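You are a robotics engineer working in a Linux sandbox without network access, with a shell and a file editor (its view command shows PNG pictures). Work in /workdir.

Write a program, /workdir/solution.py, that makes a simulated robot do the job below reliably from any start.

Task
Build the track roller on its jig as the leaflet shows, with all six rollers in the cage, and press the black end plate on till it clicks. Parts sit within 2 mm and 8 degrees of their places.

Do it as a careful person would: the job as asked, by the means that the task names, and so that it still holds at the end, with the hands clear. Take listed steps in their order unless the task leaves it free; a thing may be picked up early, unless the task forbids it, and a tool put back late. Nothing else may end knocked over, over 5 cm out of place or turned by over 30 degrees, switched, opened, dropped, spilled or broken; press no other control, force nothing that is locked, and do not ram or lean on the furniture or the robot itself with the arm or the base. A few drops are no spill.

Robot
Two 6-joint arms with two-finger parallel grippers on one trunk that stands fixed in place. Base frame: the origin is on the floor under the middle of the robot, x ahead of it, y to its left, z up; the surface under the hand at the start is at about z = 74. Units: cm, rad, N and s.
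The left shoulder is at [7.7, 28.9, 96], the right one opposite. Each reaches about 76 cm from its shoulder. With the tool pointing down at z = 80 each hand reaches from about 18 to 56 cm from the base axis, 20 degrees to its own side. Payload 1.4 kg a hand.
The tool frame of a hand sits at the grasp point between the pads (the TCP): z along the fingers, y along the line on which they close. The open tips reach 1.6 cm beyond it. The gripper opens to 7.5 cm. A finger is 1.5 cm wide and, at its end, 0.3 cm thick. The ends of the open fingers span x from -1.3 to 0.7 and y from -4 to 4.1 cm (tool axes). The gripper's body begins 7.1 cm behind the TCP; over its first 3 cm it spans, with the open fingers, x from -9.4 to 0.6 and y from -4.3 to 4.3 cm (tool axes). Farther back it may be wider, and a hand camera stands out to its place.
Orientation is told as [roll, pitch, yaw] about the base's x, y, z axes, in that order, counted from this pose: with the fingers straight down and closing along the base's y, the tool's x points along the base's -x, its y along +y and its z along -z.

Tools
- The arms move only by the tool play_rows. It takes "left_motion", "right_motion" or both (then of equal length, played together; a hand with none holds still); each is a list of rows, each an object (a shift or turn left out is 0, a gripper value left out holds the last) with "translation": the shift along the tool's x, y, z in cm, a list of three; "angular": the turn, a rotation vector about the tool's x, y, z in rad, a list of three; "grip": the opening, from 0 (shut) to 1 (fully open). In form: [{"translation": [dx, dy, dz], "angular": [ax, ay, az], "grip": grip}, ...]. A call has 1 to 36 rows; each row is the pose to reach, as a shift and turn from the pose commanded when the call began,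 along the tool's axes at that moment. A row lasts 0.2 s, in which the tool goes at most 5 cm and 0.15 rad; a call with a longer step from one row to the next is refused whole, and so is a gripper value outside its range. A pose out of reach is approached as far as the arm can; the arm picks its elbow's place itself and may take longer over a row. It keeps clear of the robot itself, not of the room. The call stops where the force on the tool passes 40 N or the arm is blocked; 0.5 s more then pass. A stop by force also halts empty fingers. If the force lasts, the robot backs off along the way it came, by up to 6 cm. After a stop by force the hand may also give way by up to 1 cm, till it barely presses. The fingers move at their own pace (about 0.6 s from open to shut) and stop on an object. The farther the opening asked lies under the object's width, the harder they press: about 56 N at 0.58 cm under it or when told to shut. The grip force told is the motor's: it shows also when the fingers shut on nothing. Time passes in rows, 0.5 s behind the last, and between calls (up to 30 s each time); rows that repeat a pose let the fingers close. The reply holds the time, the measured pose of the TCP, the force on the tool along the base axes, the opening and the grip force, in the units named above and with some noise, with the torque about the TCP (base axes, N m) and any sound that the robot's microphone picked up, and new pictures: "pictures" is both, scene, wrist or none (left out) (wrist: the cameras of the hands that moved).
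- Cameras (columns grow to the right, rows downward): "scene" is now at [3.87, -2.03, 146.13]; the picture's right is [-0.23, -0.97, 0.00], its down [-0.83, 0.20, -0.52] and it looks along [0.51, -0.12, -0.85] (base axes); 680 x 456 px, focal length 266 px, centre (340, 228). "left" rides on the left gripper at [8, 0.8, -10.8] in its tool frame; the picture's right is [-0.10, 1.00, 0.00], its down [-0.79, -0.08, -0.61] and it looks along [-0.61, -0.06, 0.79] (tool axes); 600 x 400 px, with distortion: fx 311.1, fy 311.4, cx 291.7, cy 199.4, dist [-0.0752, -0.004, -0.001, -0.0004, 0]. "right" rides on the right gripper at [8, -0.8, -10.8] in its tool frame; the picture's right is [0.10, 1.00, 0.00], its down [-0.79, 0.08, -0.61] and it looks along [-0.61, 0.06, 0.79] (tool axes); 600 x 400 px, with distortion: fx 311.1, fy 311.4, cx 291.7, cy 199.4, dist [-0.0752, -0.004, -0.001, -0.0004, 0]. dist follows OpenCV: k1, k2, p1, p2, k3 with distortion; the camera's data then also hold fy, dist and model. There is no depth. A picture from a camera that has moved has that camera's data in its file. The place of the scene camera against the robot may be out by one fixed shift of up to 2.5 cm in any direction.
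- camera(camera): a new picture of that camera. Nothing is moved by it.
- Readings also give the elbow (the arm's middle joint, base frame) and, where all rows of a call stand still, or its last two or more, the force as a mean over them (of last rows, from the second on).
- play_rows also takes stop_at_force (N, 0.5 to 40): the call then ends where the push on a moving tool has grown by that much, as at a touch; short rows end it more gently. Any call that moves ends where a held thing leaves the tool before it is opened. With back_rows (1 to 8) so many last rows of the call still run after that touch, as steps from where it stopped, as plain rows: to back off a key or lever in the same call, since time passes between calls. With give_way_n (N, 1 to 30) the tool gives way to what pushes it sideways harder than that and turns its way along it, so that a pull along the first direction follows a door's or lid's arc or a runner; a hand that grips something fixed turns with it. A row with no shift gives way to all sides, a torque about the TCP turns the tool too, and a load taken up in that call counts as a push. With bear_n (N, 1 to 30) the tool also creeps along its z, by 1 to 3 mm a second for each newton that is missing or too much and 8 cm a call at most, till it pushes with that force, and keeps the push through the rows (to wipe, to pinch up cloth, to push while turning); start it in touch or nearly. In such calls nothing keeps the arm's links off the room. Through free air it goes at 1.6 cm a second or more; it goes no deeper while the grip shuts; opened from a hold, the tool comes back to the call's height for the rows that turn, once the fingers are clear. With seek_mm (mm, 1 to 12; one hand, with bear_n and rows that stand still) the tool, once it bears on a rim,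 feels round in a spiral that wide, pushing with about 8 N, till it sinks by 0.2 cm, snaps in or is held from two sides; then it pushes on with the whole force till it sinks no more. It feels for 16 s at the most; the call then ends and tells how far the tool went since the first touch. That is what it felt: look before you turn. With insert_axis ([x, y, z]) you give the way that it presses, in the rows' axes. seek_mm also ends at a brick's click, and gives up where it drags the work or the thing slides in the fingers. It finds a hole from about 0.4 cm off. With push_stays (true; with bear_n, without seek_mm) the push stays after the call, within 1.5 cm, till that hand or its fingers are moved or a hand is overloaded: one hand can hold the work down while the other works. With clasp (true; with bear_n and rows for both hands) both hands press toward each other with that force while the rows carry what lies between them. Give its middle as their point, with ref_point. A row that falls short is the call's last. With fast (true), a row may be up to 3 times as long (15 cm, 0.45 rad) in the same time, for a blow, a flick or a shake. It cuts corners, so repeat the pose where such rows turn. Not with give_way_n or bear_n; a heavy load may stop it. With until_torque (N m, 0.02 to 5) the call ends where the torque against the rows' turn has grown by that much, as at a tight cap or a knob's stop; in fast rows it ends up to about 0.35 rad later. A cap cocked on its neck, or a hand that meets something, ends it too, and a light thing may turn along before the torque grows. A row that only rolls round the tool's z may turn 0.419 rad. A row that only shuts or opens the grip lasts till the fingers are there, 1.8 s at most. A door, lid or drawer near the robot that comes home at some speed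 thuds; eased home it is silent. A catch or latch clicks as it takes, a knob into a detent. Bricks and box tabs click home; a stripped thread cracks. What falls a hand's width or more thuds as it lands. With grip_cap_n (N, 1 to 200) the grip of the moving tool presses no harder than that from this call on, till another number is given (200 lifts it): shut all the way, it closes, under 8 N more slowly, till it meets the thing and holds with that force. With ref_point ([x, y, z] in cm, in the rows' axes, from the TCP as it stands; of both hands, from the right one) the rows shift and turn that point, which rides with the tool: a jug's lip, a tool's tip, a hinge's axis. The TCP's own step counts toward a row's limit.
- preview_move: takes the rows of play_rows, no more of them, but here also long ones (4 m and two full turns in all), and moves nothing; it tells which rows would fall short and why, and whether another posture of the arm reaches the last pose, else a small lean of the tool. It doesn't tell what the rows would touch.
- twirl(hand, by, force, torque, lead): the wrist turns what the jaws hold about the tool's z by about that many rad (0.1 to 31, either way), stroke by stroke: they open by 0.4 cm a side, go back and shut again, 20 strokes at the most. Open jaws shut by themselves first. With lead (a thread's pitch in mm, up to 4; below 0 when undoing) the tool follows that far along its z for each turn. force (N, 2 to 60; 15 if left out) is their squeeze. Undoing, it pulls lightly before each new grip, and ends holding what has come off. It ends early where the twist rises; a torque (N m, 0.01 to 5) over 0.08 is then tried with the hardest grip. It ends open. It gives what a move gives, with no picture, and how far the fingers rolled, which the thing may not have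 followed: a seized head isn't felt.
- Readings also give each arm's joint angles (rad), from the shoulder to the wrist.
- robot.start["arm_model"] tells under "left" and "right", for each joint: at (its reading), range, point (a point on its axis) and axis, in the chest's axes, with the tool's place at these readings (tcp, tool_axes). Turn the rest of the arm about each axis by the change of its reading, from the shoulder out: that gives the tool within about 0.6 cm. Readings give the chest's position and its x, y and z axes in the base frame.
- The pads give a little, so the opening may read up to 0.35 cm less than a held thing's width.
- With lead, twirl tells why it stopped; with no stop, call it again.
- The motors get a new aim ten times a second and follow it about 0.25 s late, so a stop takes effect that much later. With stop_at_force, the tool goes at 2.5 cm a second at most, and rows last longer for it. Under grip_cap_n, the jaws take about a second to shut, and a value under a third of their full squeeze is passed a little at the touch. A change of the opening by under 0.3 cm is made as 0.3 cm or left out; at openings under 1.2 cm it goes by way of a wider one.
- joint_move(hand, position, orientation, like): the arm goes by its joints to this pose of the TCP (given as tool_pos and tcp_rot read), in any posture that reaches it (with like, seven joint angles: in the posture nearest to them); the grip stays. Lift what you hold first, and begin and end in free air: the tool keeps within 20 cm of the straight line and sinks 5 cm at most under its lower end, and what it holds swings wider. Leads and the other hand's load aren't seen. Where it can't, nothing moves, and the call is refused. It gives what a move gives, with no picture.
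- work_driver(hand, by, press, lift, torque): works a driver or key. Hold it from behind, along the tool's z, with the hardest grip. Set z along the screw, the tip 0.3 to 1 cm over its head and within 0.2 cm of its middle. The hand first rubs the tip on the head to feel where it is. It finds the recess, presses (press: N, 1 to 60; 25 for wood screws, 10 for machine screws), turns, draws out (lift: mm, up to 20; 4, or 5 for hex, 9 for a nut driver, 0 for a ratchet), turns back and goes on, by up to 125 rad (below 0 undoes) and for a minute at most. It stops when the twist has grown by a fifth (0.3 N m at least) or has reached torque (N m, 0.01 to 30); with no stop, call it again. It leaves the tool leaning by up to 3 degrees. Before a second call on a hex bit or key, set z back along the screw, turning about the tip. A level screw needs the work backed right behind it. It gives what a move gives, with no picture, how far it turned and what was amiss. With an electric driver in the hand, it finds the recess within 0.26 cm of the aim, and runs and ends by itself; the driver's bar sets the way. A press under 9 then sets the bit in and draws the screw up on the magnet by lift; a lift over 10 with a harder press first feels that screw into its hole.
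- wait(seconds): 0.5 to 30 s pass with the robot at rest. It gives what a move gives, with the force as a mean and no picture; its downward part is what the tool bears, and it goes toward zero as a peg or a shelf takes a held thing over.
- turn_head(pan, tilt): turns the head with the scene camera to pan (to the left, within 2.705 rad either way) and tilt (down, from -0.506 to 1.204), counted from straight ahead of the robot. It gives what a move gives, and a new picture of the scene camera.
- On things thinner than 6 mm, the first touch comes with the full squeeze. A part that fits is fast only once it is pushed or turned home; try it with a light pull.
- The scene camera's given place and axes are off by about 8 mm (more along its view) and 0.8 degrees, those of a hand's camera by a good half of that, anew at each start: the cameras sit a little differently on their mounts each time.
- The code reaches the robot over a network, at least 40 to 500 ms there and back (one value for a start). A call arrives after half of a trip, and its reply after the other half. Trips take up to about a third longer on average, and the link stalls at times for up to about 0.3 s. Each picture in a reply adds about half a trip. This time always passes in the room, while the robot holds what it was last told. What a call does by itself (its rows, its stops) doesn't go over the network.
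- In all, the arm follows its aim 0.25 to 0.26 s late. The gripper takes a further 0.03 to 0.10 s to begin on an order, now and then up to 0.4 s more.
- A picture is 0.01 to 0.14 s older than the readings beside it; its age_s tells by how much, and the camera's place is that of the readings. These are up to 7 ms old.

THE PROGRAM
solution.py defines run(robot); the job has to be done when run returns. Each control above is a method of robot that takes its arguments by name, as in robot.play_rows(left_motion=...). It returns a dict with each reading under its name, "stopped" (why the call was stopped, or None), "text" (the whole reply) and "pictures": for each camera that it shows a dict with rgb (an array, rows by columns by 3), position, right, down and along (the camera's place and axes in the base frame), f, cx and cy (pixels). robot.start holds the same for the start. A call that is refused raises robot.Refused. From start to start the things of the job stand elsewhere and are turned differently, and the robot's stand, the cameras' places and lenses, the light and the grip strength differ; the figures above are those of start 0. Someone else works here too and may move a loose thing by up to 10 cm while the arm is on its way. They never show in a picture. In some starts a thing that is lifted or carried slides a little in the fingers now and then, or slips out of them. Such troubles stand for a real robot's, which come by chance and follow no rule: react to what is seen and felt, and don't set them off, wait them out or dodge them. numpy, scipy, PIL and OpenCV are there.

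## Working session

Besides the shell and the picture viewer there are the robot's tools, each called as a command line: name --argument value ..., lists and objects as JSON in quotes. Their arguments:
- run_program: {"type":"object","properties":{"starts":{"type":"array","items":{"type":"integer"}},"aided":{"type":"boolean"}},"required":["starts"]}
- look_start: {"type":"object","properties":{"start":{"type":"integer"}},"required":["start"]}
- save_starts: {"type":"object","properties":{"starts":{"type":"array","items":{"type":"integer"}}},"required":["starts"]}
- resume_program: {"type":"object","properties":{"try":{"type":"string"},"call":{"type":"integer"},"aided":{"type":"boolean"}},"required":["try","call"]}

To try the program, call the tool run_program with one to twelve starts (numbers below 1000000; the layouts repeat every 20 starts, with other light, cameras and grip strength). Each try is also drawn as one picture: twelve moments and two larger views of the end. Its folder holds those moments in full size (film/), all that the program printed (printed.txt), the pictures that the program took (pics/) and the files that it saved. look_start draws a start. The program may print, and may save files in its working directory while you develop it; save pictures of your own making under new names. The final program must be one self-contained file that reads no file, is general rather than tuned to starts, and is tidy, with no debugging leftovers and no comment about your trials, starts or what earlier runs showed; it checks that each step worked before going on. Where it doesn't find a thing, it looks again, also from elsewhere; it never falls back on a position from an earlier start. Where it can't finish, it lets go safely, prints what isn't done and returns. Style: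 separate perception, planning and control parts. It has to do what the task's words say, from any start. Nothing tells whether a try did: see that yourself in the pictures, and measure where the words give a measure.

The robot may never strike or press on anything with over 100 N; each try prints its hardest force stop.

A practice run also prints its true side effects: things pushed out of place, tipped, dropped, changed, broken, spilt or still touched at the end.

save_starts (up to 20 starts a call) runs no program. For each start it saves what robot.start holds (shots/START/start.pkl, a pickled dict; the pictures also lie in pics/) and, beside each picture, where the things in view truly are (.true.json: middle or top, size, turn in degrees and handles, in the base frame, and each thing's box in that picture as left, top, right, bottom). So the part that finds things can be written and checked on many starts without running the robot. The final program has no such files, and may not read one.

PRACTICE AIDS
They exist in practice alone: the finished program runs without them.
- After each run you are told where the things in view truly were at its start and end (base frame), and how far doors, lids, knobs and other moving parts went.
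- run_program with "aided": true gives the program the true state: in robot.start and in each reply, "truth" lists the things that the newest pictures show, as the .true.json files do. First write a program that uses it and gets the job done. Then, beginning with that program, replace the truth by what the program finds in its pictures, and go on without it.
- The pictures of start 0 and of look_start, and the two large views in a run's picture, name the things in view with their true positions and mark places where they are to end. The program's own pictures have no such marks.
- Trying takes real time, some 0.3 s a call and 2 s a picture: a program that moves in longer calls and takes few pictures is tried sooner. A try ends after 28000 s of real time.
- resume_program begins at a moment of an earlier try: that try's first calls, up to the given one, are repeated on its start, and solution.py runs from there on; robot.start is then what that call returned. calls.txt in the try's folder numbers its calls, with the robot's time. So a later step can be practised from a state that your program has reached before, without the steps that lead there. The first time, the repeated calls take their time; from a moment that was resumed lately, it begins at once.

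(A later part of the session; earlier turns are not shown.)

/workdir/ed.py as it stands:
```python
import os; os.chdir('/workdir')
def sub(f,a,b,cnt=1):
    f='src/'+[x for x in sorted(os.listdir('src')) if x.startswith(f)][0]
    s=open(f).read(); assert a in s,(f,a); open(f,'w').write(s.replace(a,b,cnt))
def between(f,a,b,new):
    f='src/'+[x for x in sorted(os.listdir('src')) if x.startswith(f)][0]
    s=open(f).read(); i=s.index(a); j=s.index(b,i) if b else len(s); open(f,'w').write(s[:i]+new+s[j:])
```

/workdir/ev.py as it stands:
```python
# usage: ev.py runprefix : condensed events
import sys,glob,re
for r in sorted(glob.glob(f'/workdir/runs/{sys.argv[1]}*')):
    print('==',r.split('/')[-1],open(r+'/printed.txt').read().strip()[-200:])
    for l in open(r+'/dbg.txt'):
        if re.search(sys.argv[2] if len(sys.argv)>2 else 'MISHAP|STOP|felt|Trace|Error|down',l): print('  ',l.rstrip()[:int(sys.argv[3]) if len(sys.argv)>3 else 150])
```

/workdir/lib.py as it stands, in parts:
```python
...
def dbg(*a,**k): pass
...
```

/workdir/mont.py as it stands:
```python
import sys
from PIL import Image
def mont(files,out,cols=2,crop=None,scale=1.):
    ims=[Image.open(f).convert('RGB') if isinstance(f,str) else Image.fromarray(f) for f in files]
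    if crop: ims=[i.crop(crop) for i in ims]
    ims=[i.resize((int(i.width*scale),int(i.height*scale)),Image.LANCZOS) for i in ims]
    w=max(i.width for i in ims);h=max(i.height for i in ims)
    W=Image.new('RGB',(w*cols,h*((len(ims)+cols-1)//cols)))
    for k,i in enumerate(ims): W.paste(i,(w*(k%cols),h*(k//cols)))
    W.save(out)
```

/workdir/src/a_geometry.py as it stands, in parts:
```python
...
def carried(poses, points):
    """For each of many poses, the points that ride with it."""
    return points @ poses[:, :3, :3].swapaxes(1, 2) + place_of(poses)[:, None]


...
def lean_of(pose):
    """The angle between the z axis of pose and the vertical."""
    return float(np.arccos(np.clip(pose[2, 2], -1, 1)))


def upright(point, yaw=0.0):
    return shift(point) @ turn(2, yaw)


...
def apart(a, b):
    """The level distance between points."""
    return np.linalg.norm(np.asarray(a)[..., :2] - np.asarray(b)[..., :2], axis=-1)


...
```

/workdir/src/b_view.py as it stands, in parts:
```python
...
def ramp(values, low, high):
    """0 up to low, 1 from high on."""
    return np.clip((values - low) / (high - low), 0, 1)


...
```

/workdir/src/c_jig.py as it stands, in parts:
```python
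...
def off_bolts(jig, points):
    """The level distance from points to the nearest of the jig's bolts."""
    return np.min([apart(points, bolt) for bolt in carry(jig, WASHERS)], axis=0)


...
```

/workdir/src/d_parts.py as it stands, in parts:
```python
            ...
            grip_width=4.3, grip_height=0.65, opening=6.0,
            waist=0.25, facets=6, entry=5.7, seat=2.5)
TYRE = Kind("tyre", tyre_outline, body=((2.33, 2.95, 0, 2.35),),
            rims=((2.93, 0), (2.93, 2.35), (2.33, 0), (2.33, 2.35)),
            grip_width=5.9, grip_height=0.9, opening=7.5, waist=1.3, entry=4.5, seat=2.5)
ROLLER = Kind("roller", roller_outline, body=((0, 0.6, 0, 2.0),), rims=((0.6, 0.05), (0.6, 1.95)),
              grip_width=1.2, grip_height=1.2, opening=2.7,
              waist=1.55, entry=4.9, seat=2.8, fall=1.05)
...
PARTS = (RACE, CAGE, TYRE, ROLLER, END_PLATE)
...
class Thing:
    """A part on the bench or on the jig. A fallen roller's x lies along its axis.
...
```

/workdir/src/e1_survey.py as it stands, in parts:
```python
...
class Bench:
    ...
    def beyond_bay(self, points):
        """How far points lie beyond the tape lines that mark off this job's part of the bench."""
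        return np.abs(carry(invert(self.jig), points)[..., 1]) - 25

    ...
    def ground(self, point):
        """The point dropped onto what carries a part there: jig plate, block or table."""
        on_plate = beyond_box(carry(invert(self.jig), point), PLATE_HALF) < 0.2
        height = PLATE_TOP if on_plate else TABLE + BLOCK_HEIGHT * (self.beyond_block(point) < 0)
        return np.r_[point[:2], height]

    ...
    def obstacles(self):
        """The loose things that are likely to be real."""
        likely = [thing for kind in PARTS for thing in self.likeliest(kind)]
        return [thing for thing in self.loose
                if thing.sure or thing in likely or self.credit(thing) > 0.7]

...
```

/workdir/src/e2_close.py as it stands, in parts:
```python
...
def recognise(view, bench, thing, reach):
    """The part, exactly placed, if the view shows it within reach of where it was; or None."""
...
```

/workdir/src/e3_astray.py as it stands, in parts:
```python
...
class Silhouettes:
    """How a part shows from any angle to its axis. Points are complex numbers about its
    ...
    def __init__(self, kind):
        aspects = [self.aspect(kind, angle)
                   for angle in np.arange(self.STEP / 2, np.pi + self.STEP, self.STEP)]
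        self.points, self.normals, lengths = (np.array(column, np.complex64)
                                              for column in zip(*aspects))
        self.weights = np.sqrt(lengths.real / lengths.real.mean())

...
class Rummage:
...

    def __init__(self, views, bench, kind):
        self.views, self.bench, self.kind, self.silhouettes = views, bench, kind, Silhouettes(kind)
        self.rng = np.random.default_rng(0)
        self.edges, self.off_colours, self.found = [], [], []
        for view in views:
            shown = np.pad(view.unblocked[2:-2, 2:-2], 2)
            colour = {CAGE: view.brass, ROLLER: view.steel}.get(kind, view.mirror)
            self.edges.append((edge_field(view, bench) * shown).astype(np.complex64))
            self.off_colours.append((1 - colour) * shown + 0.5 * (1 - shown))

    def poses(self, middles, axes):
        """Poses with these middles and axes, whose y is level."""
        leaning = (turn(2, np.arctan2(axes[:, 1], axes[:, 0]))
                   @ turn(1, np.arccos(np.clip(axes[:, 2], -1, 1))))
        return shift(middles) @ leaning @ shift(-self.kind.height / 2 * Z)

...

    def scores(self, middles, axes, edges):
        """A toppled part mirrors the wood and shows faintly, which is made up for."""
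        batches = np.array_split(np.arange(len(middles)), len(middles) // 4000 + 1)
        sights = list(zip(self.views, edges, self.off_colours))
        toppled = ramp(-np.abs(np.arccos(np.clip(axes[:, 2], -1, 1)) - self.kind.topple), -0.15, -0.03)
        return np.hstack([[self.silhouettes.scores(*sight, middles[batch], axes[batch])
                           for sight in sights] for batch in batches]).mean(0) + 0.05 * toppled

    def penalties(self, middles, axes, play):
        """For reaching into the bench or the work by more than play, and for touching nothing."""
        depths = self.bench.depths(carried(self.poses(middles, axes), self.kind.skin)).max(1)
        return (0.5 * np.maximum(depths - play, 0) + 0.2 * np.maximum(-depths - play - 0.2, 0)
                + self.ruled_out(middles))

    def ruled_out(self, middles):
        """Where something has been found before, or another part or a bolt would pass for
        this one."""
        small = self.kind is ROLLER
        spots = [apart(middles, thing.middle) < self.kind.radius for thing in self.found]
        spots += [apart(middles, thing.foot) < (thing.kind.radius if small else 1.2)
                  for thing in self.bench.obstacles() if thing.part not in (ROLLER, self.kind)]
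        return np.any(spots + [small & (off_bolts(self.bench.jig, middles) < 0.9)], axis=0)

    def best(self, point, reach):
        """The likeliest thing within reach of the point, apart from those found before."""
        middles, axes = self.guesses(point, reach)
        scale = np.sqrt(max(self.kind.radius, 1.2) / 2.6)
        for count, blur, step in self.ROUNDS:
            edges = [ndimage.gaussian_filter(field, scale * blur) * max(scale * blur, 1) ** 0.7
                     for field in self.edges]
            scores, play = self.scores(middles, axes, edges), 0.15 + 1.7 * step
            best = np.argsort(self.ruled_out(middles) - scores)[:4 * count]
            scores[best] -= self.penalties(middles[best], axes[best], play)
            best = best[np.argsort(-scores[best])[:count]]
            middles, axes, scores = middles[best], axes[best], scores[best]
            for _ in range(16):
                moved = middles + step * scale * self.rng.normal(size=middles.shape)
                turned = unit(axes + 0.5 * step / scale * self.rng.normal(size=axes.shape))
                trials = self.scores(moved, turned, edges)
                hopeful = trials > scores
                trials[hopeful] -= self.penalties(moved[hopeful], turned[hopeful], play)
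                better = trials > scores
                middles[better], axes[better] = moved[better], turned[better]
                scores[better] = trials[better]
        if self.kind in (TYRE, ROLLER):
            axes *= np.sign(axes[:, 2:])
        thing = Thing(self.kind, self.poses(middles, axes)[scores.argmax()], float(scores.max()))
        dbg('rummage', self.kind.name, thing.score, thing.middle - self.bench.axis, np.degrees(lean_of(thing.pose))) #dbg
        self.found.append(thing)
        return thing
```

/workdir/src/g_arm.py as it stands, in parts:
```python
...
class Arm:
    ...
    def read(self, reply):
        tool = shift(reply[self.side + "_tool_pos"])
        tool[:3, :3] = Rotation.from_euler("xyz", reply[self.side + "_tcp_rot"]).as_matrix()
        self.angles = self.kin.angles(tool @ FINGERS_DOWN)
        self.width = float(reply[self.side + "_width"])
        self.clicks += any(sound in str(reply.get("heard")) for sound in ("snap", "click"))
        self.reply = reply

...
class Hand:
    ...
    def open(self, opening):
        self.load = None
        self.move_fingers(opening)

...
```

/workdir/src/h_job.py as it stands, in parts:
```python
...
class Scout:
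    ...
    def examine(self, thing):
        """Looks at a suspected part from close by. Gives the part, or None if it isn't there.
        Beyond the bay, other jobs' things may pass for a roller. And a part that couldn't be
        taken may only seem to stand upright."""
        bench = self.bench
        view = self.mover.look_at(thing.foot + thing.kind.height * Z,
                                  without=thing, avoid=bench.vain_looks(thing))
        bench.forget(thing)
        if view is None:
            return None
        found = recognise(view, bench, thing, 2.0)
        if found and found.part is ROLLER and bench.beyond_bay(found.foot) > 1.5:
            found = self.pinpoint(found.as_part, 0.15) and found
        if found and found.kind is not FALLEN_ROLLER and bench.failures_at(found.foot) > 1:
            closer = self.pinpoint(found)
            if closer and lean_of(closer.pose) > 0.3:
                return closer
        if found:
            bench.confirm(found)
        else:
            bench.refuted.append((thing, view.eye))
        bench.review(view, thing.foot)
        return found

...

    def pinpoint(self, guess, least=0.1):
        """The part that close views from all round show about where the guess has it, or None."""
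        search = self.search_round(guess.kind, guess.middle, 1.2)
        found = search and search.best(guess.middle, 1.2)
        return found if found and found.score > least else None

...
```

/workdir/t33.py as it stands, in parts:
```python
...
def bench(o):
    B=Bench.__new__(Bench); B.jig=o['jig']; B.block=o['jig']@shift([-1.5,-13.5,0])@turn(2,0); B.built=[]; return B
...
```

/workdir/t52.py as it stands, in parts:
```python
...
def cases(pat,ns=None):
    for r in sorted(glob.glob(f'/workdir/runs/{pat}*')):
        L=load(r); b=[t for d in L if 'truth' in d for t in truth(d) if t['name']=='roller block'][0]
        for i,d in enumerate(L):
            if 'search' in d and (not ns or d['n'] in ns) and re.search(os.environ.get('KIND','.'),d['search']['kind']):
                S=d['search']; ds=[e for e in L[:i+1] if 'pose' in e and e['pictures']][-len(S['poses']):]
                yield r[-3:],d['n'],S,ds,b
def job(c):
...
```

run_program --starts '[1400,1401,1405,1406,1409,1410]' --aided true

```text
start 1400: the program ran to its end; ended at 4648 s after 1268 calls; force stops 0; side effects: none; picture: runs/039_start1400/film.png
truly, at the start (base frame, cm): flanged inner race middle [52.4, 16.5, 75.8], turned -125.0 degrees; brass cage middle [50.9, -0.3, 74.9], turned -179.0 degrees; steel tyre middle [56.6, -10.3, 75.2], turned 2.0 degrees; bearing roller middle [33.3, -2.2, 75.0], turned -107.0 degrees; bearing roller middle [56.3, 5.4, 75.0], turned 36.0 degrees; bearing roller middle [41.4, 8.9, 75.0], turned -5.0 degrees; bearing roller middle [26.9, -22.4, 75.0], turned -19.0 degrees; bearing roller middle [35.5, -10.6, 75.0], turned -127.0 degrees; black end plate middle [54.2, -20.5, 74.4], turned 48.0 degrees; roller block middle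 [42.3, -20.0, 74.6], turned -90.0 degrees; red hose plug middle [38.4, 41.9, 74.7], turned -180.0 degrees; green steel type middle [44.9, -35.3, 77.0], turned -90.0 degrees; green hose plug middle [33.9, 28.9, 74.7], turned -180.0 degrees; purple steel type middle [49.7, -35.3, 77.0], turned -90.0 degrees; yellow hose plug middle [47.4, 39.9, 74.7], turned -180.0 degrees; red steel type middle [44.9, -39.7, 77.0], turned 0.0 degrees
truly, at the end (base frame, cm): flanged inner race middle [43.8, -6.5, 77.8], turned -178.0 degrees; brass cage middle [43.8, -6.5, 77.4], turned -91.0 degrees; steel tyre middle [43.8, -6.4, 77.7], turned 52.0 degrees; bearing roller middle [43.8, -4.7, 77.8], turned -145.0 degrees; bearing roller middle [42.3, -7.4, 77.8], turned 27.0 degrees; bearing roller middle [42.3, -5.6, 77.8], turned -9.0 degrees; bearing roller middle [43.8, -8.2, 77.8], turned -159.0 degrees; bearing roller middle [45.3, -7.3, 77.8], turned 72.0 degrees; black end plate middle [43.8, -6.5, 79.3], turned 97.0 degrees; red hose plug middle [38.4, 41.9, 74.7], turned -180.0 degrees; red steel type middle [44.9, -39.7, 77.0], turned 0.0 degrees; green hose plug middle [33.9, 28.9, 74.7], turned -180.0 degrees; green steel type middle [44.9, -35.3, 77.0], turned -90.0 degrees; type block middle [47.3, -37.5, 75.1], turned -90.0 degrees; white steel type middle [49.7, -39.7, 77.0], turned -180.0 degrees; blue steel type middle [44.9, -66.3, 77.0], turned 0.0 degrees
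The track roller is built.

start 1401: the program ran to its end; ended at 4923 s after 1470 calls; force stops 0; side effects: none; picture: runs/039_start1401/film.png
truly, at the start (base frame, cm): flanged inner race middle [32.2, 5.3, 75.8], turned -36.0 degrees; brass cage middle [52.5, -11.0, 74.9], turned 32.0 degrees; steel tyre middle [47.8, 15.3, 75.2], turned -150.0 degrees; bearing roller middle [51.0, -3.3, 75.0], turned 135.0 degrees; bearing roller middle [33.4, -10.2, 75.0], turned -81.0 degrees; bearing roller middle [41.2, 7.7, 75.0], turned -9.0 degrees; bearing roller middle [54.6, -2.2, 75.0], turned 38.0 degrees; bearing roller middle [28.4, 15.5, 75.0], turned -64.0 degrees; bearing roller middle [50.3, -22.9, 75.0], turned -50.0 degrees; black end plate middle [29.9, -19.7, 74.4], turned -41.0 degrees; roller block middle [42.3, -15.0, 74.6], turned -90.0 degrees; green steel type middle [44.9, -30.3, 77.0], turned -90.0 degrees; red steel type middle [44.9, -34.7, 77.0], turned 0.0 degrees; purple steel type middle [49.7, -30.3, 77.0], turned -90.0 degrees; green hose plug middle [33.9, 33.9, 74.7], turned -180.0 degrees; blue hose plug middle [42.9, 31.4, 74.7], turned -180.0 degrees
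truly, at the end (base frame, cm): flanged inner race middle [43.8, -1.5, 77.8], turned 52.0 degrees; steel tyre middle [43.9, -1.5, 77.7], turned -130.0 degrees; black end plate middle [43.8, -1.5, 79.3], turned -2.0 degrees; red hose plug middle [38.4, 46.9, 74.7], turned -180.0 degrees; green hose plug middle [33.9, 33.9, 74.7], turned -180.0 degrees; red steel type middle [44.9, -34.7, 77.0], turned 0.0 degrees; blue steel type middle [44.9, -61.3, 77.0], turned 0.0 degrees; green steel type middle [44.9, -30.3, 77.0], turned -90.0 degrees; yellow hose plug middle [47.4, 44.9, 74.7], turned -180.0 degrees; orange steel type middle [44.9, -65.7, 77.0], turned -90.0 degrees; blue hose plug middle [42.9, 31.4, 74.7], turned -180.0 degrees; white steel type middle [49.7, -34.7, 77.0], turned -180.0 degrees; type block middle [47.3, -32.5, 75.1], turned -90.0 degrees; yellow steel type middle [49.7, -61.3, 77.0], turned -90.0 degrees; type block middle [47.3, -63.5, 75.1], turned -90.0 degrees; purple steel type middle [49.7, -30.3, 77.0], turned -90.0 degrees
The track roller is built.

start 1405: the program ran to its end; ended at 3217 s after 800 calls; force stops 1, the hardest at 40 N; side effects: none; picture: runs/039_start1405/film.png
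truly, at the start (base frame, cm): flanged inner race middle [29.8, 15.5, 75.8], turned 60.0 degrees; brass cage middle [51.2, 12.9, 74.9], turned 57.0 degrees; steel tyre middle [39.9, 27.2, 75.2], turned -58.0 degrees; bearing roller middle [26.6, -2.7, 75.0], turned 120.0 degrees; bearing roller middle [26.1, 7.1, 75.0], turned -175.0 degrees; bearing roller middle [59.1, -4.8, 75.0], turned 134.0 degrees; bearing roller middle [57.8, -10.6, 75.0], turned -77.0 degrees; bearing roller middle [50.5, -4.8, 75.0], turned -139.0 degrees; bearing roller middle [41.1, 17.6, 75.0], turned 157.0 degrees; black end plate middle [51.0, 2.3, 74.4], turned 7.0 degrees; green hose plug middle [33.9, 38.9, 74.7], turned -180.0 degrees; red steel type middle [44.9, -29.7, 77.0], turned 0.0 degrees; blue hose plug middle [42.9, 36.4, 74.7], turned -180.0 degrees; blue steel type middle [44.9, -56.3, 77.0], turned 0.0 degrees; green steel type middle [44.9, -25.3, 77.0], turned -90.0 degrees; white steel type middle [49.7, -29.7, 77.0], turned -180.0 degrees
truly, at the end (base frame, cm): flanged inner race middle [26.1, -10.0, 75.6], turned 123.0 degrees; brass cage middle [51.2, 12.9, 74.9], turned 57.0 degrees; steel tyre middle [49.3, 23.2, 75.2], turned 155.0 degrees; bearing roller middle [59.1, -4.8, 75.0], turned 134.0 degrees; bearing roller middle [50.5, -4.8, 75.0], turned -139.0 degrees; black end plate middle [28.8, 21.3, 74.4], turned -76.0 degrees; green hose plug middle [33.9, 38.9, 74.7], turned -180.0 degrees; red hose plug middle [38.4, 51.9, 74.7], turned -180.0 degrees; blue steel type middle [44.9, -56.3, 77.0], turned 0.0 degrees; blue hose plug middle [42.9, 36.4, 74.7], turned -180.0 degrees; orange steel type middle [44.9, -60.7, 77.0], turned -90.0 degrees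; yellow hose plug middle [47.4, 49.9, 74.7], turned -180.0 degrees; type block middle [47.3, -58.5, 75.1], turned -90.0 degrees; red steel type middle [44.9, -29.7, 77.0], turned 0.0 degrees; yellow steel type middle [49.7, -56.3, 77.0], turned -90.0 degrees; green steel type middle [44.9, -25.3, 77.0], turned -90.0 degrees
Not done: a step keeps on failing; not fitted: 1 x inner race, 1 x cage, 1 x tyre, 6 x roller, 1 x end plate.

start 1406: the program ran to its end; ended at 2585 s after 848 calls; force stops 0; side effects: none; picture: runs/039_start1406/film.png
truly, at the start (base frame, cm): flanged inner race middle [34.2, 4.6, 75.8], turned -137.0 degrees; brass cage middle [19.9, 2.6, 74.9], turned 46.0 degrees; steel tyre middle [41.7, -15.4, 75.2], turned -160.0 degrees; bearing roller middle [40.6, -25.0, 75.0], turned -15.0 degrees; bearing roller middle [23.6, -37.0, 75.0], turned -79.0 degrees; bearing roller middle [41.4, 2.9, 75.0], turned -12.0 degrees; bearing roller middle [48.6, 1.1, 75.0], turned -42.0 degrees; bearing roller middle [21.7, -21.5, 75.0], turned 40.0 degrees; bearing roller middle [41.5, -34.2, 75.0], turned -81.0 degrees; black end plate middle [47.3, -23.7, 74.4], turned 98.0 degrees; roller block middle [32.3, -25.0, 74.6], turned -90.0 degrees; green steel type middle [34.9, -40.3, 77.0], turned -90.0 degrees; purple steel type middle [39.7, -40.3, 77.0], turned -90.0 degrees; red steel type middle [34.9, -44.7, 77.0], turned 0.0 degrees; type block middle [37.3, -42.5, 75.1], turned -90.0 degrees; white steel type middle [39.7, -44.7, 77.0], turned -180.0 degrees
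truly, at the end (base frame, cm): flanged inner race middle [33.8, -11.5, 77.8], turned 154.0 degrees; brass cage middle [33.8, -11.5, 77.4], turned 31.0 degrees; steel tyre middle [33.8, -11.5, 77.7], turned -127.0 degrees; black end plate middle [33.8, -11.5, 79.3], turned 118.0 degrees; red steel type middle [34.9, -44.7, 77.0], turned 0.0 degrees; green steel type middle [34.9, -40.3, 77.0], turned -90.0 degrees; red hose plug middle [28.4, 36.9, 74.7], turned -180.0 degrees; white steel type middle [39.7, -44.7, 77.0], turned -180.0 degrees; type block middle [37.3, -42.5, 75.1], turned -90.0 degrees; purple steel type middle [39.7, -40.3, 77.0], turned -90.0 degrees; yellow hose plug middle [37.4, 34.9, 74.7], turned -180.0 degrees; green hose plug middle [23.9, 23.9, 74.7], turned -180.0 degrees; roller block middle [32.3, -25.0, 74.6], turned -90.0 degrees; blue steel type middle [34.9, -71.3, 77.0], turned 0.0 degrees; brass wedge middle [45.8, -63.0, 77.2], turned -90.0 degrees; yellow steel type middle [39.7, -71.3, 77.0], turned -90.0 degrees
The track roller is built.

start 1409: the program ran to its end; ended at 3182 s after 799 calls; force stops 0; side effects: none; picture: runs/039_start1409/film.png
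truly, at the start (base frame, cm): flanged inner race middle [52.8, 0.4, 75.8], turned 129.0 degrees; brass cage middle [49.6, -15.6, 74.9], turned 103.0 degrees; steel tyre middle [38.5, 20.7, 75.2], turned -88.0 degrees; bearing roller middle [30.0, -3.4, 75.0], turned -131.0 degrees; bearing roller middle [29.8, -8.2, 75.0], turned 82.0 degrees; bearing roller middle [39.0, 11.6, 75.0], turned 146.0 degrees; bearing roller middle [42.9, 8.8, 75.0], turned 87.0 degrees; bearing roller middle [40.9, 5.1, 75.0], turned -150.0 degrees; bearing roller middle [24.2, -11.8, 75.0], turned -11.0 degrees; black end plate middle [24.1, -1.8, 74.4], turned -117.0 degrees; roller block middle [37.3, -15.0, 74.6], turned -90.0 degrees; green steel type middle [39.9, -30.3, 77.0], turned -90.0 degrees; purple steel type middle [44.7, -30.3, 77.0], turned -90.0 degrees; red steel type middle [39.9, -34.7, 77.0], turned 0.0 degrees; type block middle [42.3, -32.5, 75.1], turned -90.0 degrees; blue hose plug middle [37.9, 31.4, 74.7], turned -180.0 degrees
truly, at the end (base frame, cm): flanged inner race middle [27.2, 22.4, 75.6], turned 95.0 degrees; brass cage middle [49.6, -15.6, 74.9], turned 103.0 degrees; steel tyre middle [38.5, 20.7, 75.2], turned -88.0 degrees; bearing roller middle [30.0, -3.4, 75.0], turned -131.0 degrees; bearing roller middle [29.8, -8.2, 75.0], turned 82.0 degrees; bearing roller middle [39.0, 11.6, 75.0], turned 146.0 degrees; bearing roller middle [42.9, 8.8, 75.0], turned 87.0 degrees; bearing roller middle [31.0, 10.7, 75.0], turned -101.0 degrees; bearing roller middle [24.2, -11.8, 75.0], turned -11.0 degrees; black end plate middle [48.3, 15.5, 74.4], turned -173.0 degrees; red hose plug middle [33.4, 46.9, 74.7], turned -180.0 degrees; green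 hose plug middle [28.9, 33.9, 74.7], turned -180.0 degrees; red steel type middle [39.9, -34.7, 77.0], turned 0.0 degrees; blue steel type middle [39.9, -61.3, 77.0], turned 0.0 degrees; green steel type middle [39.9, -30.3, 77.0], turned -90.0 degrees; yellow hose plug middle [42.4, 44.9, 74.7], turned -180.0 degrees
Not done: the inner race is out of reach; not fitted: 1 x inner race, 1 x cage, 1 x tyre, 6 x roller, 1 x end plate.

start 1410: the program ran to its end; ended at 1899 s after 678 calls; force stops 0; side effects: none; picture: runs/039_start1410/film.png
truly, at the start (base frame, cm): flanged inner race middle [56.7, 12.2, 75.8], turned 175.0 degrees; brass cage middle [30.5, 23.9, 74.9], turned -51.0 degrees; steel tyre middle [49.8, 21.0, 75.2], turned -103.0 degrees; bearing roller middle [26.3, 10.5, 75.0], turned -31.0 degrees; bearing roller middle [41.9, 27.3, 75.0], turned 70.0 degrees; bearing roller middle [46.5, 9.8, 75.8], turned 39.0 degrees; bearing roller middle [39.3, 5.2, 75.8], turned 36.0 degrees; bearing roller middle [35.1, 5.7, 75.0], turned 13.0 degrees; bearing roller middle [37.2, -18.0, 75.0], turned 86.0 degrees; black end plate middle [31.1, -2.8, 74.4], turned -139.0 degrees; roller block middle [42.3, -5.0, 74.6], turned -90.0 degrees; green steel type middle [44.9, -20.3, 77.0], turned -90.0 degrees; red steel type middle [44.9, -24.7, 77.0], turned 0.0 degrees; purple steel type middle [49.7, -20.3, 77.0], turned -90.0 degrees; type block middle [47.3, -22.5, 75.1], turned -90.0 degrees; white steel type middle [49.7, -24.7, 77.0], turned -180.0 degrees
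truly, at the end (base frame, cm): flanged inner race middle [43.8, 8.5, 77.8], turned 66.0 degrees; steel tyre middle [43.8, 8.6, 77.7], turned 126.0 degrees; black end plate middle [43.8, 8.5, 79.3], turned -90.0 degrees; green hose plug middle [33.9, 43.9, 74.7], turned -180.0 degrees; red hose plug middle [38.4, 56.9, 74.7], turned -180.0 degrees; blue steel type middle [44.9, -51.3, 77.0], turned 0.0 degrees; orange steel type middle [44.9, -55.7, 77.0], turned -90.0 degrees; blue hose plug middle [42.9, 41.4, 74.7], turned -180.0 degrees; type block middle [47.3, -53.5, 75.1], turned -90.0 degrees; yellow steel type middle [49.7, -51.3, 77.0], turned -90.0 degrees; yellow hose plug middle [47.4, 54.9, 74.7], turned -180.0 degrees; red steel type middle [44.9, -24.7, 77.0], turned 0.0 degrees; brass wedge middle [55.8, -43.0, 77.2], turned -90.0 degrees; green steel type middle [44.9, -20.3, 77.0], turned -90.0 degrees
The track roller is built.
```

```bash
cd /workdir; python ev.py 039 'DROP|TOPPLE|MISHAP|STOP|rummage|RESCUE|unload|SHOVE|down' 110 | awk '/^==/{n=0} n++<38'
```

```text
== 039_start1400 The track roller is built.
   84 DROPPED inner race [32.6 7.0 80.6] [-13.8 11.9 6.6] 81.82
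   89 MISHAP test drop
   119 rummage inner race 0.08 [-0.0 -0.0 2.5] 0.60
   124 rummage inner race 0.05 [11.9 -3.1 2.0] 120.35
   142 rummage inner race 0.05 [12.3 -2.7 1.9] 120.65
   142 rummage inner race 0.01 [-2.5 0.8 3.8] 118.53
   329 rummage inner race 0.11 [0.0 -0.1 2.5] 0.28
   333 rummage inner race 0.03 [11.6 -4.4 3.1] 51.50
   350 rummage inner race 0.09 [-0.1 -0.0 2.5] 1.41
   354 rummage inner race 0.01 [-2.3 1.3 4.9] 120.38
   370 rummage inner race 0.11 [14.3 -3.8 1.8] 119.85
   386 rummage inner race 0.06 [14.1 -4.3 1.8] 142.72
   386 rummage inner race 0.07 [11.4 -4.2 3.0] 44.11
   404 rummage inner race 0.03 [11.6 -4.0 3.0] 28.49
   404 rummage inner race 0.06 [-0.5 0.7 3.4] 119.75
   421 rummage inner race 0.10 [-0.1 -0.1 2.6] 1.17
   421 rummage inner race 0.03 [0.9 -1.6 3.7] 120.50
   437 rummage inner race 0.06 [1.0 -0.1 2.3] 119.22
   455 rummage inner race -0.02 [-4.5 -5.7 2.1] 117.60
   471 rummage inner race 0.16 [-12.2 14.6 1.6] 120.87
   489 rummage inner race 0.16 [-12.1 14.6 1.6] 119.11
   499 RESCUE inner race left shut 5.10 [-0.5 0.7 0.1]
   504   unload 31.66 [52.9 9.2 77.1]
   563 DROPPED cage [28.7 5.8 80.7] [-17.6 10.7 6.7] 82.49
   568 MISHAP test drop
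   600 rummage cage -0.01 [11.4 -3.7 2.5] 139.66
   781 rummage cage -0.01 [11.2 -3.9 2.6] 80.52
   798 rummage cage -0.03 [0.2 -7.7 1.2] 10.00
   814 rummage cage 0.03 [11.6 -4.0 2.7] 50.94
   831 rummage cage 0.04 [-3.9 -24.7 0.9] 1.78
   835 rummage cage 0.04 [-8.2 -24.6 1.0] 8.13
   839 rummage cage 0.03 [-8.1 -21.6 1.0] 7.30
   843 rummage cage 0.02 [-12.4 -24.6 1.0] 7.84
   860 rummage cage 0.04 [-17.1 10.0 2.5] 90.11
   876 rummage cage 0.16 [-17.2 10.3 2.4] 97.15
   885 RESCUE cage right shut 4.46 [0.1 0.6 -0.4]
   891   unload 19.64 [29.1 4.7 76.0]
== 039_start1401 The track roller is built.
   87   down [31.2 -1.6 74.0] [0.8 1.2 4.8]
   110 DROPPED inner race [35.6 8.6 82.7] [-10.1 8.7 8.7] 82.33
   115 MISHAP test drop
   144 rummage inner race 0.10 [-0.1 0.1 2.6] 0.20
   149 rummage inner race 0.01 [-0.4 2.7 3.7] 117.91
   307 rummage inner race 0.08 [-0.1 0.1 2.5] 1.12
   311 rummage inner race 0.01 [7.8 -8.6 2.8] 33.92
   328 rummage inner race 0.10 [-0.0 -0.1 2.5] 0.97
   333 rummage inner race 0.06 [-9.4 10.6 1.8] 119.19
   350 rummage inner race 0.14 [-9.5 10.6 1.5] 117.02
   359 RESCUE inner race left shut 5.09 [0.8 -0.5 -0.5]
   364   unload 31.05 [39.9 20.1 77.1]
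   421 DROPPED cage [28.5 10.9 80.5] [-17.2 11.0 6.5] 83.19
   426 MISHAP test drop
   455 rummage cage -0.03 [0.1 -7.2 1.4] 15.43
   612 rummage cage -0.03 [0.1 -7.2 1.3] 15.03
   631 rummage cage -0.02 [-15.6 8.5 2.6] 54.39
   647 rummage cage -0.04 [16.2 8.0 2.1] 47.57
   664 rummage cage 0.13 [-13.1 -17.9 2.0] 21.94
   680 rummage cage 0.14 [-14.7 -17.6 2.2] 25.61
   692 RESCUE cage left shut 0.00 [-0.0 2.2 -0.5]
   694 MISHAP the fingers missed the cage
   717 rummage cage 0.21 [-12.9 -19.9 2.1] 27.57
   733 rummage cage 0.14 [-12.4 -19.8 1.8] 21.84
   744 RESCUE cage right shut 5.05 [-0.4 -0.7 -0.8]
   749   unload 5.06 [34.1 4.6 76.7]
   773 rummage cage 0.16 [-12.2 3.4 2.3] 36.79
   790 rummage cage 0.14 [-11.6 3.2 1.9] 37.45
   800 RESCUE cage right shut 0.00 [-0.5 1.1 -0.9]
   802 MISHAP the fingers missed the cage
   823 rummage cage 0.07 [-16.7 10.4 2.1] 130.59
   839 rummage cage 0.18 [-16.7 10.5 2.3] 92.95
   849 RESCUE cage right shut 4.45 [-1.2 -0.1 -0.4]
   854   unload 9.47 [39.3 16.2 76.0]
   873 STOPPED stopped in row 5 (left hand): the held thing left the tool; the commanded pose is now the measured
   873 MISHAP the cage left the fingers
   971 STOPPED stopped in row 11 (right hand): the held thing left the tool; the commanded pose is now the measur
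== 039_start1405 Not done: a step keeps on failing; not fitted: 1 x inner race, 1 x cage, 1 x tyre, 6 x roller, 1 x end plate.
   80 DROPPED inner race [31.9 2.5 82.7] [-13.0 -1.1 8.7] 81.98
   85 MISHAP test drop
   115 rummage inner race 0.16 [5.8 -1.3 2.9] 42.62
   131 rummage inner race 0.12 [6.2 -0.6 3.0] 36.05
   140 RESCUE inner race left shut 0.00 [-1.0 0.5 -3.3]
   142 MISHAP the fingers missed the inner race
   163 rummage inner race 0.16 [11.2 -2.5 2.8] 34.67
   180 rummage inner race 0.12 [11.1 -2.9 2.5] 22.16
   189 RESCUE inner race left shut 5.06 [-0.3 -0.9 -0.2]
   194   unload 1.68 [33.9 13.0 76.8]
   218 rummage inner race 0.16 [-11.0 8.1 2.9] 19.57
   234 rummage inner race 0.16 [-11.2 8.1 2.8] 24.62
   244 RESCUE inner race right shut 5.06 [-1.3 -0.4 -1.2]
   249   unload 2.21 [30.4 -8.8 78.1]
   273 rummage inner race 0.21 [-13.2 -11.7 3.0] 29.79
   290 rummage inner race 0.20 [-13.3 -11.5 2.8] 32.90
   299 RESCUE inner race right shut 5.09 [0.2 0.7 0.2]
   304   unload 0.19 [34.4 0.1 76.7]
   328 rummage inner race 0.21 [-9.7 -4.4 2.5] 23.17
   345 rummage inner race 0.18 [-10.7 -4.9 2.6] 22.64
   353 RESCUE inner race right shut 5.06 [-1.3 0.9 0.1]
   359   unload 5.14 [57.3 -11.4 78.0]
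   382 rummage inner race 0.26 [11.2 -15.1 3.0] 40.97
   399 rummage inner race 0.19 [11.1 -15.2 3.0] 42.99
   408 RESCUE inner race right shut 5.12 [-0.5 0.3 0.2]
   413   unload 18.53 [29.6 20.5 77.2]
   438 rummage inner race 0.41 [-15.4 17.8 2.0] 3.98
   442 rummage inner race 0.08 [-5.5 23.3 3.1] 42.37
   458 rummage inner race 0.13 [-4.9 22.8 3.2] 35.79
   467 RESCUE inner race left shut 5.82 [-0.6 -0.4 0.4]
   473   unload 9.30 [50.4 23.2 77.5]
   475 STOPPED stopped in row 1 (left hand): the force on the tool passed its limit at 40 N (the readings are fro
   497 rummage inner race 0.14 [6.5 20.2 1.5] 121.96
   514 rummage inner race 0.09 [6.6 20.3 1.7] 120.52
   514 rummage inner race 0.13 [4.1 19.1 3.4] 38.70
   531 rummage inner race 0.07 [4.3 19.0 2.9] 38.97
   531 rummage inner race 0.11 [11.6 29.5 1.6] 117.51
== 039_start1406 The track roller is built.
   82 DROPPED inner race [28.8 2.3 82.8] [-3.6 13.1 8.8] 82.26
   87 MISHAP test drop
   116 rummage inner race 0.12 [9.1 -4.7 1.9] 120.86
   134 rummage inner race 0.08 [8.7 -2.8 1.5] 121.13
   134 rummage inner race 0.10 [6.9 -2.9 2.9] 41.86
   151 rummage inner race 0.09 [8.5 -2.8 1.6] 122.83
   151 rummage inner race 0.08 [1.1 -0.4 2.3] 119.28
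   168 rummage inner race 0.09 [0.0 -0.1 2.5] 1.55
   168 rummage inner race 0.04 [-1.2 0.9 3.2] 117.96
   185 rummage inner race 0.09 [-0.1 -0.1 2.5] 1.86
   307 rummage inner race 0.11 [0.0 -0.1 2.5] 0.93
   311 rummage inner race 0.09 [9.4 -3.7 2.0] 121.54
   328 rummage inner race 0.09 [9.3 -3.4 1.6] 120.47
   328 rummage inner race 0.06 [7.2 -2.3 2.7] 119.58
   345 rummage inner race 0.07 [7.7 -2.4 1.4] 119.20
   345 rummage inner race 0.03 [6.6 -4.9 2.6] 120.76
   362 rummage inner race 0.08 [-0.1 -0.1 2.5] 1.08
   366 rummage inner race 0.20 [-3.7 12.5 3.6] 51.49
   384 rummage inner race 0.13 [-2.6 15.0 1.6] 120.94
   393 RESCUE inner race left shut 5.10 [-0.4 0.3 -0.8]
   398   unload 33.92 [44.0 -5.4 76.7]
   448   down [26.4 0.0 74.0] [0.6 0.0 -0.4]
   518 DROPPED tyre [43.9 -6.9 83.6] [11.6 3.9 9.6] 83.19
   523 MISHAP test drop
   554 rummage tyre 0.19 [12.8 -1.0 1.0] 0.65
== 039_start1409 Not done: the inner race is out of reach; not fitted: 1 x inner race, 1 x cage, 1 x tyre, 6 x roller, 1 x end plate.
   84   down [31.2 12.8 74.0] [0.1 0.1 0.8]
   104 DROPPED inner race [26.1 7.1 80.3] [-13.1 6.5 6.3] 82.33
   109 MISHAP test drop
   139 rummage inner race 0.13 [-0.1 0.0 2.5] 0.76
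   144 rummage inner race 0.00 [-2.8 -0.5 5.4] 120.08
   278 rummage inner race 0.12 [-0.1 0.0 2.5] 0.66
   283 rummage inner race -0.00 [-2.9 0.3 4.9] 120.63
   299 rummage inner race 0.19 [-13.7 -0.2 2.6] 25.83
   315 rummage inner race 0.10 [-15.2 0.8 2.5] 20.09
   323 RESCUE inner race left shut 5.10 [0.0 0.6 -0.4]
   328   unload 0.12 [26.5 19.2 77.1]
   352 rummage inner race 0.17 [-12.1 18.9 2.6] 25.65
   368 rummage inner race 0.11 [-13.4 18.8 2.6] 23.73
   376 RESCUE inner race left shut 5.08 [0.6 -0.3 0.4]
   381   unload 2.84 [49.1 18.1 77.1]
   404 rummage inner race 0.15 [9.1 18.2 2.5] 20.76
   420 rummage inner race 0.10 [8.5 17.7 2.5] 22.91
   420 rummage inner race 0.08 [12.2 29.7 2.0] 117.25
   438 rummage inner race 0.12 [13.1 29.4 1.5] 119.74
   438 MISHAP the inner race is out of reach
   459 rummage inner race 0.13 [12.2 31.0 1.5] 121.12
   476 rummage inner race 0.12 [11.8 29.5 1.7] 118.55
   476 MISHAP the inner race is out of reach
   497 rummage inner race 0.13 [12.4 30.6 1.5] 120.92
   514 rummage inner race 0.13 [12.6 29.7 1.6] 120.78
   514 MISHAP the inner race is out of reach
   536 rummage inner race 0.13 [11.4 29.5 1.7] 120.58
   552 rummage inner race 0.13 [11.8 29.3 1.8] 117.79
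   552 MISHAP the inner race is out of reach
   573 rummage inner race 0.16 [9.5 18.3 2.5] 19.66
   590 rummage inner race 0.09 [10.2 18.1 2.4] 18.88
   590 rummage inner race 0.13 [15.7 30.5 1.6] 118.61
   606 rummage inner race 0.14 [16.6 29.4 2.0] 120.82
   606 MISHAP the inner race is out of reach
   628 rummage inner race 0.13 [16.7 29.6 1.9] 120.92
   645 rummage inner race 0.10 [16.0 30.6 1.8] 117.42
   645 rummage inner race 0.12 [11.4 29.5 3.1] 22.11
== 039_start1410 The track roller is built.
   84   down [32.8 14.4 74.0] [-0.6 0.3 -0.1]
   105   down [39.2 20.8 74.0] [0.1 0.6 -0.6]
   125 DROPPED inner race [56.5 5.4 80.5] [12.4 -3.2 6.5] 81.93
   130 MISHAP test drop
   161 rummage inner race 0.08 [-0.0 0.1 2.5] 0.17
   165 rummage inner race 0.09 [12.6 -0.2 1.5] 118.53
   182 rummage inner race 0.14 [12.4 -0.2 1.4] 120.16
   191 RESCUE inner race left shut 5.08 [-0.8 0.1 -2.0]
   197   unload 37.10 [58.1 21.3 76.9]
   279 DROPPED tyre [33.6 28.1 82.4] [-10.5 19.5 8.4] 81.99
   284 MISHAP test drop
   315 rummage tyre 0.00 [-0.0 -0.0 2.6] 3.73
   560 rummage roller 0.24 [-6.4 -26.7 1.0] 2.70
   624 STOPPED stopped in row 5 (left hand): the held thing left the tool; the commanded pose is now the measured
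   624 MISHAP the end plate left the fingers
```

```bash
cd /workdir; python - <<'E'
from ed import *
between('e3','    def __init__(self, views, bench, kind):','        for view in views:','''    def __init__(self, views, bench, kind):
        self.views, self.bench, self.kind, self.silhouettes = views, bench, kind, Silhouettes(kind)
        self.rng = np.random.default_rng(0)
        self.edges, self.off_colours = [], []
        self.found = [thing for thing in bench.obstacles()
                      if kind is ROLLER and thing.part is not ROLLER]
''')
between('e3','    def scores(self, middles, axes, edges):','    def best(','''    def scores(self, middles, axes, edges):
        """A toppled part mirrors the wood and shows faintly, which is made up for. Beyond the
        bay, where other jobs' things lie, a part has to show more clearly."""
        batches = np.array_split(np.arange(len(middles)), len(middles) // 4000 + 1)
        sights = list(zip(self.views, edges, self.off_colours))
        scores = np.hstack([[self.silhouettes.scores(*sight, middles[batch], axes[batch])
                             for sight in sights] for batch in batches]).mean(0)
        off = np.abs(np.arccos(np.clip(axes[:, 2], -1, 1)) - self.kind.topple)
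        astray = self.bench.beyond_bay(middles) > 1.5
        return scores + 0.05 * np.where(astray, -1, ramp(-off, -0.15, -0.03))

    def penalties(self, middles, axes, play):
        """For reaching into the bench or the work by more than play, and for touching nothing."""
        depths = self.bench.depths(carried(self.poses(middles, axes), self.kind.skin)).max(1)
        return (0.5 * np.maximum(depths - play, 0) + 0.2 * np.maximum(-depths - play - 0.2, 0)
                + self.ruled_out(middles))

    def ruled_out(self, middles):
        """Where something has been found before, or a bolt would pass for a roller."""
        bolts = (off_bolts(self.bench.jig, middles) < 0.9) & (self.kind is ROLLER)
        return np.any([apart(middles, thing.middle) < thing.kind.radius for thing in self.found]
                      + [bolts], axis=0)

    def look_alike(self, thing):
        """A large part of another kind that stands where the thing seems to lie, or None."""
        spot = upright(self.bench.ground(thing.middle))
        for kind, view in product(filter(self.bench.missing, PARTS), self.views):
            if kind not in (ROLLER, self.kind):
                other = recognise(view, self.bench, Thing(kind, spot), 2.2)
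                if other and not self.ruled_out(other.middle):
                    return other
        return None

    def best(self, point, reach):
        """The likeliest thing within reach of the point, apart from those found before."""
        thing = self.contest(point, reach)
        other = self.look_alike(thing)
        dbg('rummage', self.kind.name, thing.score, thing.middle - self.bench.axis, np.degrees(lean_of(thing.pose)), other and other.kind.name) #dbg
        self.found.append(other or thing)
        return self.best(point, reach) if other else thing

''')
s=open('src/e3_astray.py').read()
i=s.rindex('    def best(self, point, reach):')
s=s[:i]+s[i:].replace('''    def best(self, point, reach):
        """The likeliest thing within reach of the point, apart from those found before."""
''','''    def contest(self, point, reach):
''')
i=s.index('        thing = Thing(self.kind, self.poses(middles, axes)[scores.argmax()]')
s=s[:i]+'        return Thing(self.kind, self.poses(middles, axes)[scores.argmax()], float(scores.max()))\n'
# put contest before look_alike
a=s.index('    def look_alike('); b=s.index('    def contest(')
s=s[:a]+s[b:]+'\n'+s[a:b].rstrip('\n')+'\n'
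open('src/e3_astray.py','w').write(s)
sub('h_','found = self.pinpoint(found.as_part, 0.15) and found','found = self.pinpoint(found.as_part) and found')
sub('h_','def pinpoint(self, guess, least=0.1):','def pinpoint(self, guess):')
sub('h_','found.score > least else None','found.score > 0.1 else None')
sub('d_','waist=0.25, facets=6, entry=5.7, seat=2.5)','waist=0.25, facets=6, entry=5.7, seat=2.5, topple=1.62)')
sub('d_','grip_width=5.9, grip_height=0.9, opening=7.5, waist=1.3, entry=4.5, seat=2.5)','grip_width=5.9, grip_height=0.9, opening=7.5,\n            waist=1.3, entry=4.5, seat=2.5, topple=np.pi / 2)')
E
sed -n '/^class Rummage/,$p' src/e3_astray.py | tail -50
cat > t68.py <<'E'
from t52 import *
import lib
def job2(c):
    out=[]
    lib.dbg=lambda *a,**k: out.append(a[-1]) if a and a[0]=='rummage' and a[-1] else None
    return job(c)+' '+str(out)
if __name__=='__main__':
    from multiprocessing import Pool
    C=[]
    for a in sys.argv[1:]:
        r,ns=a.split(':'); C+=list(cases(r,[int(n) for n in ns.split(',')]))
    with Pool() as p:
        for l in p.imap(job2,C): print(l,flush=True)
E
sed -i "s/b=\[t for d in L if 'truth' in d for t in truth(d) if t\['name'\]=='roller block'\]\[0\]/b=[t for d in L if 'truth' in d for t in truth(d) if t['name']=='roller block'][0]/" t52.py
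K=1 timeout 570 python t68.py 039_start1405:115,131 039_start1409:299,315,438 039_start1406:116,134 039_start1401:631,664,680,839 039_start1400:831,860,876 | cut -c1-200
```

```text
        return (0.5 * np.maximum(depths - play, 0) + 0.2 * np.maximum(-depths - play - 0.2, 0)
                + self.ruled_out(middles))

    def ruled_out(self, middles):
        """Where something has been found before, or a bolt would pass for a roller."""
        bolts = (off_bolts(self.bench.jig, middles) < 0.9) & (self.kind is ROLLER)
        return np.any([apart(middles, thing.middle) < thing.kind.radius for thing in self.found]
                      + [bolts], axis=0)

    def contest(self, point, reach):
        middles, axes = self.guesses(point, reach)
        scale = np.sqrt(max(self.kind.radius, 1.2) / 2.6)
        for count, blur, step in self.ROUNDS:
            edges = [ndimage.gaussian_filter(field, scale * blur) * max(scale * blur, 1) ** 0.7
                     for field in self.edges]
            scores, play = self.scores(middles, axes, edges), 0.15 + 1.7 * step
            best = np.argsort(self.ruled_out(middles) - scores)[:4 * count]
            scores[best] -= self.penalties(middles[best], axes[best], play)
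            best = best[np.argsort(-scores[best])[:count]]
            middles, axes, scores = middles[best], axes[best], scores[best]
            for _ in range(16):
                moved = middles + step * scale * self.rng.normal(size=middles.shape)
                turned = unit(axes + 0.5 * step / scale * self.rng.normal(size=axes.shape))
                trials = self.scores(moved, turned, edges)
                hopeful = trials > scores
                trials[hopeful] -= self.penalties(moved[hopeful], turned[hopeful], play)
                better = trials > scores
                middles[better], axes[better] = moved[better], turned[better]
                scores[better] = trials[better]
        if self.kind in (TYRE, ROLLER):
            axes *= np.sign(axes[:, 2:])
        return Thing(self.kind, self.poses(middles, axes)[scores.argmax()], float(scores.max()))

    def look_alike(self, thing):
        """A large part of another kind that stands where the thing seems to lie, or None."""
        spot = upright(self.bench.ground(thing.middle))
        for kind, view in product(filter(self.bench.missing, PARTS), self.views):
            if kind not in (ROLLER, self.kind):
                other = recognise(view, self.bench, Thing(kind, spot), 2.2)
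                if other and not self.ruled_out(other.middle):
                    return other
        return None

    def best(self, point, reach):
        """The likeliest thing within reach of the point, apart from those found before."""
        thing = self.contest(point, reach)
        other = self.look_alike(thing)
        dbg('rummage', self.kind.name, thing.score, thing.middle - self.bench.axis, np.degrees(lean_of(thing.pose)), other and other.kind.name) #dbg
        self.found.append(other or thing)
        return self.best(point, reach) if other else thing
405 115 inner race 11 32s 0.10 [ 1.1 -0.1  2.2] e13.3 t119/119 ['end plate']
405 131 inner race 1.2 38s 0.02 [ 4.8 -0.2  2.4] e17.0 t120/119 ['end plate']
409 299 inner race 11 33s 0.10 [0.  0.1 2.5] e14.4 t2/119 ['end plate']
409 315 inner race 1.2 40s -0.66 [-14.7  -0.4   2. ] e9.3 t2/119 ['end plate']
409 438 inner race 1.2 15s 0.06 [12.1 29.9  1.8] e24.5 t141/119 []
406 116 inner race 11 36s 0.08 [ 1.1 -0.4  2.2] e15.8 t120/119 ['tyre']
406 134 inner race 1.2 47s -0.85 [ 7.5 -4.3  2.7] e21.8 t24/119 ['tyre']
401 631 cage 11 14s -0.02 [-15.6   7.9   2.2] e2.8 t91/96 []
401 664 cage 11 33s 0.02 [ -3.9 -24.6   1. ] e37.4 t3/96 ['end plate']
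401 680 cage 1.2 42s -0.84 [-14.5 -18.6   1.7] e29.3 t24/96 ['end plate']
401 839 cage 1.2 17s 0.23 [-16.7  10.5   2.3] e0.1 t93/96 []
400 831 cage 11 20s 0.03 [ -8.2 -24.6   1. ] e35.9 t9/96 []
400 860 cage 11 17s 0.06 [-16.9  10.3   2.4] e0.3 t91/96 []
400 876 cage 1.2 8s 0.21 [-17.2  10.2   2.4] e0.2 t94/96 []
```

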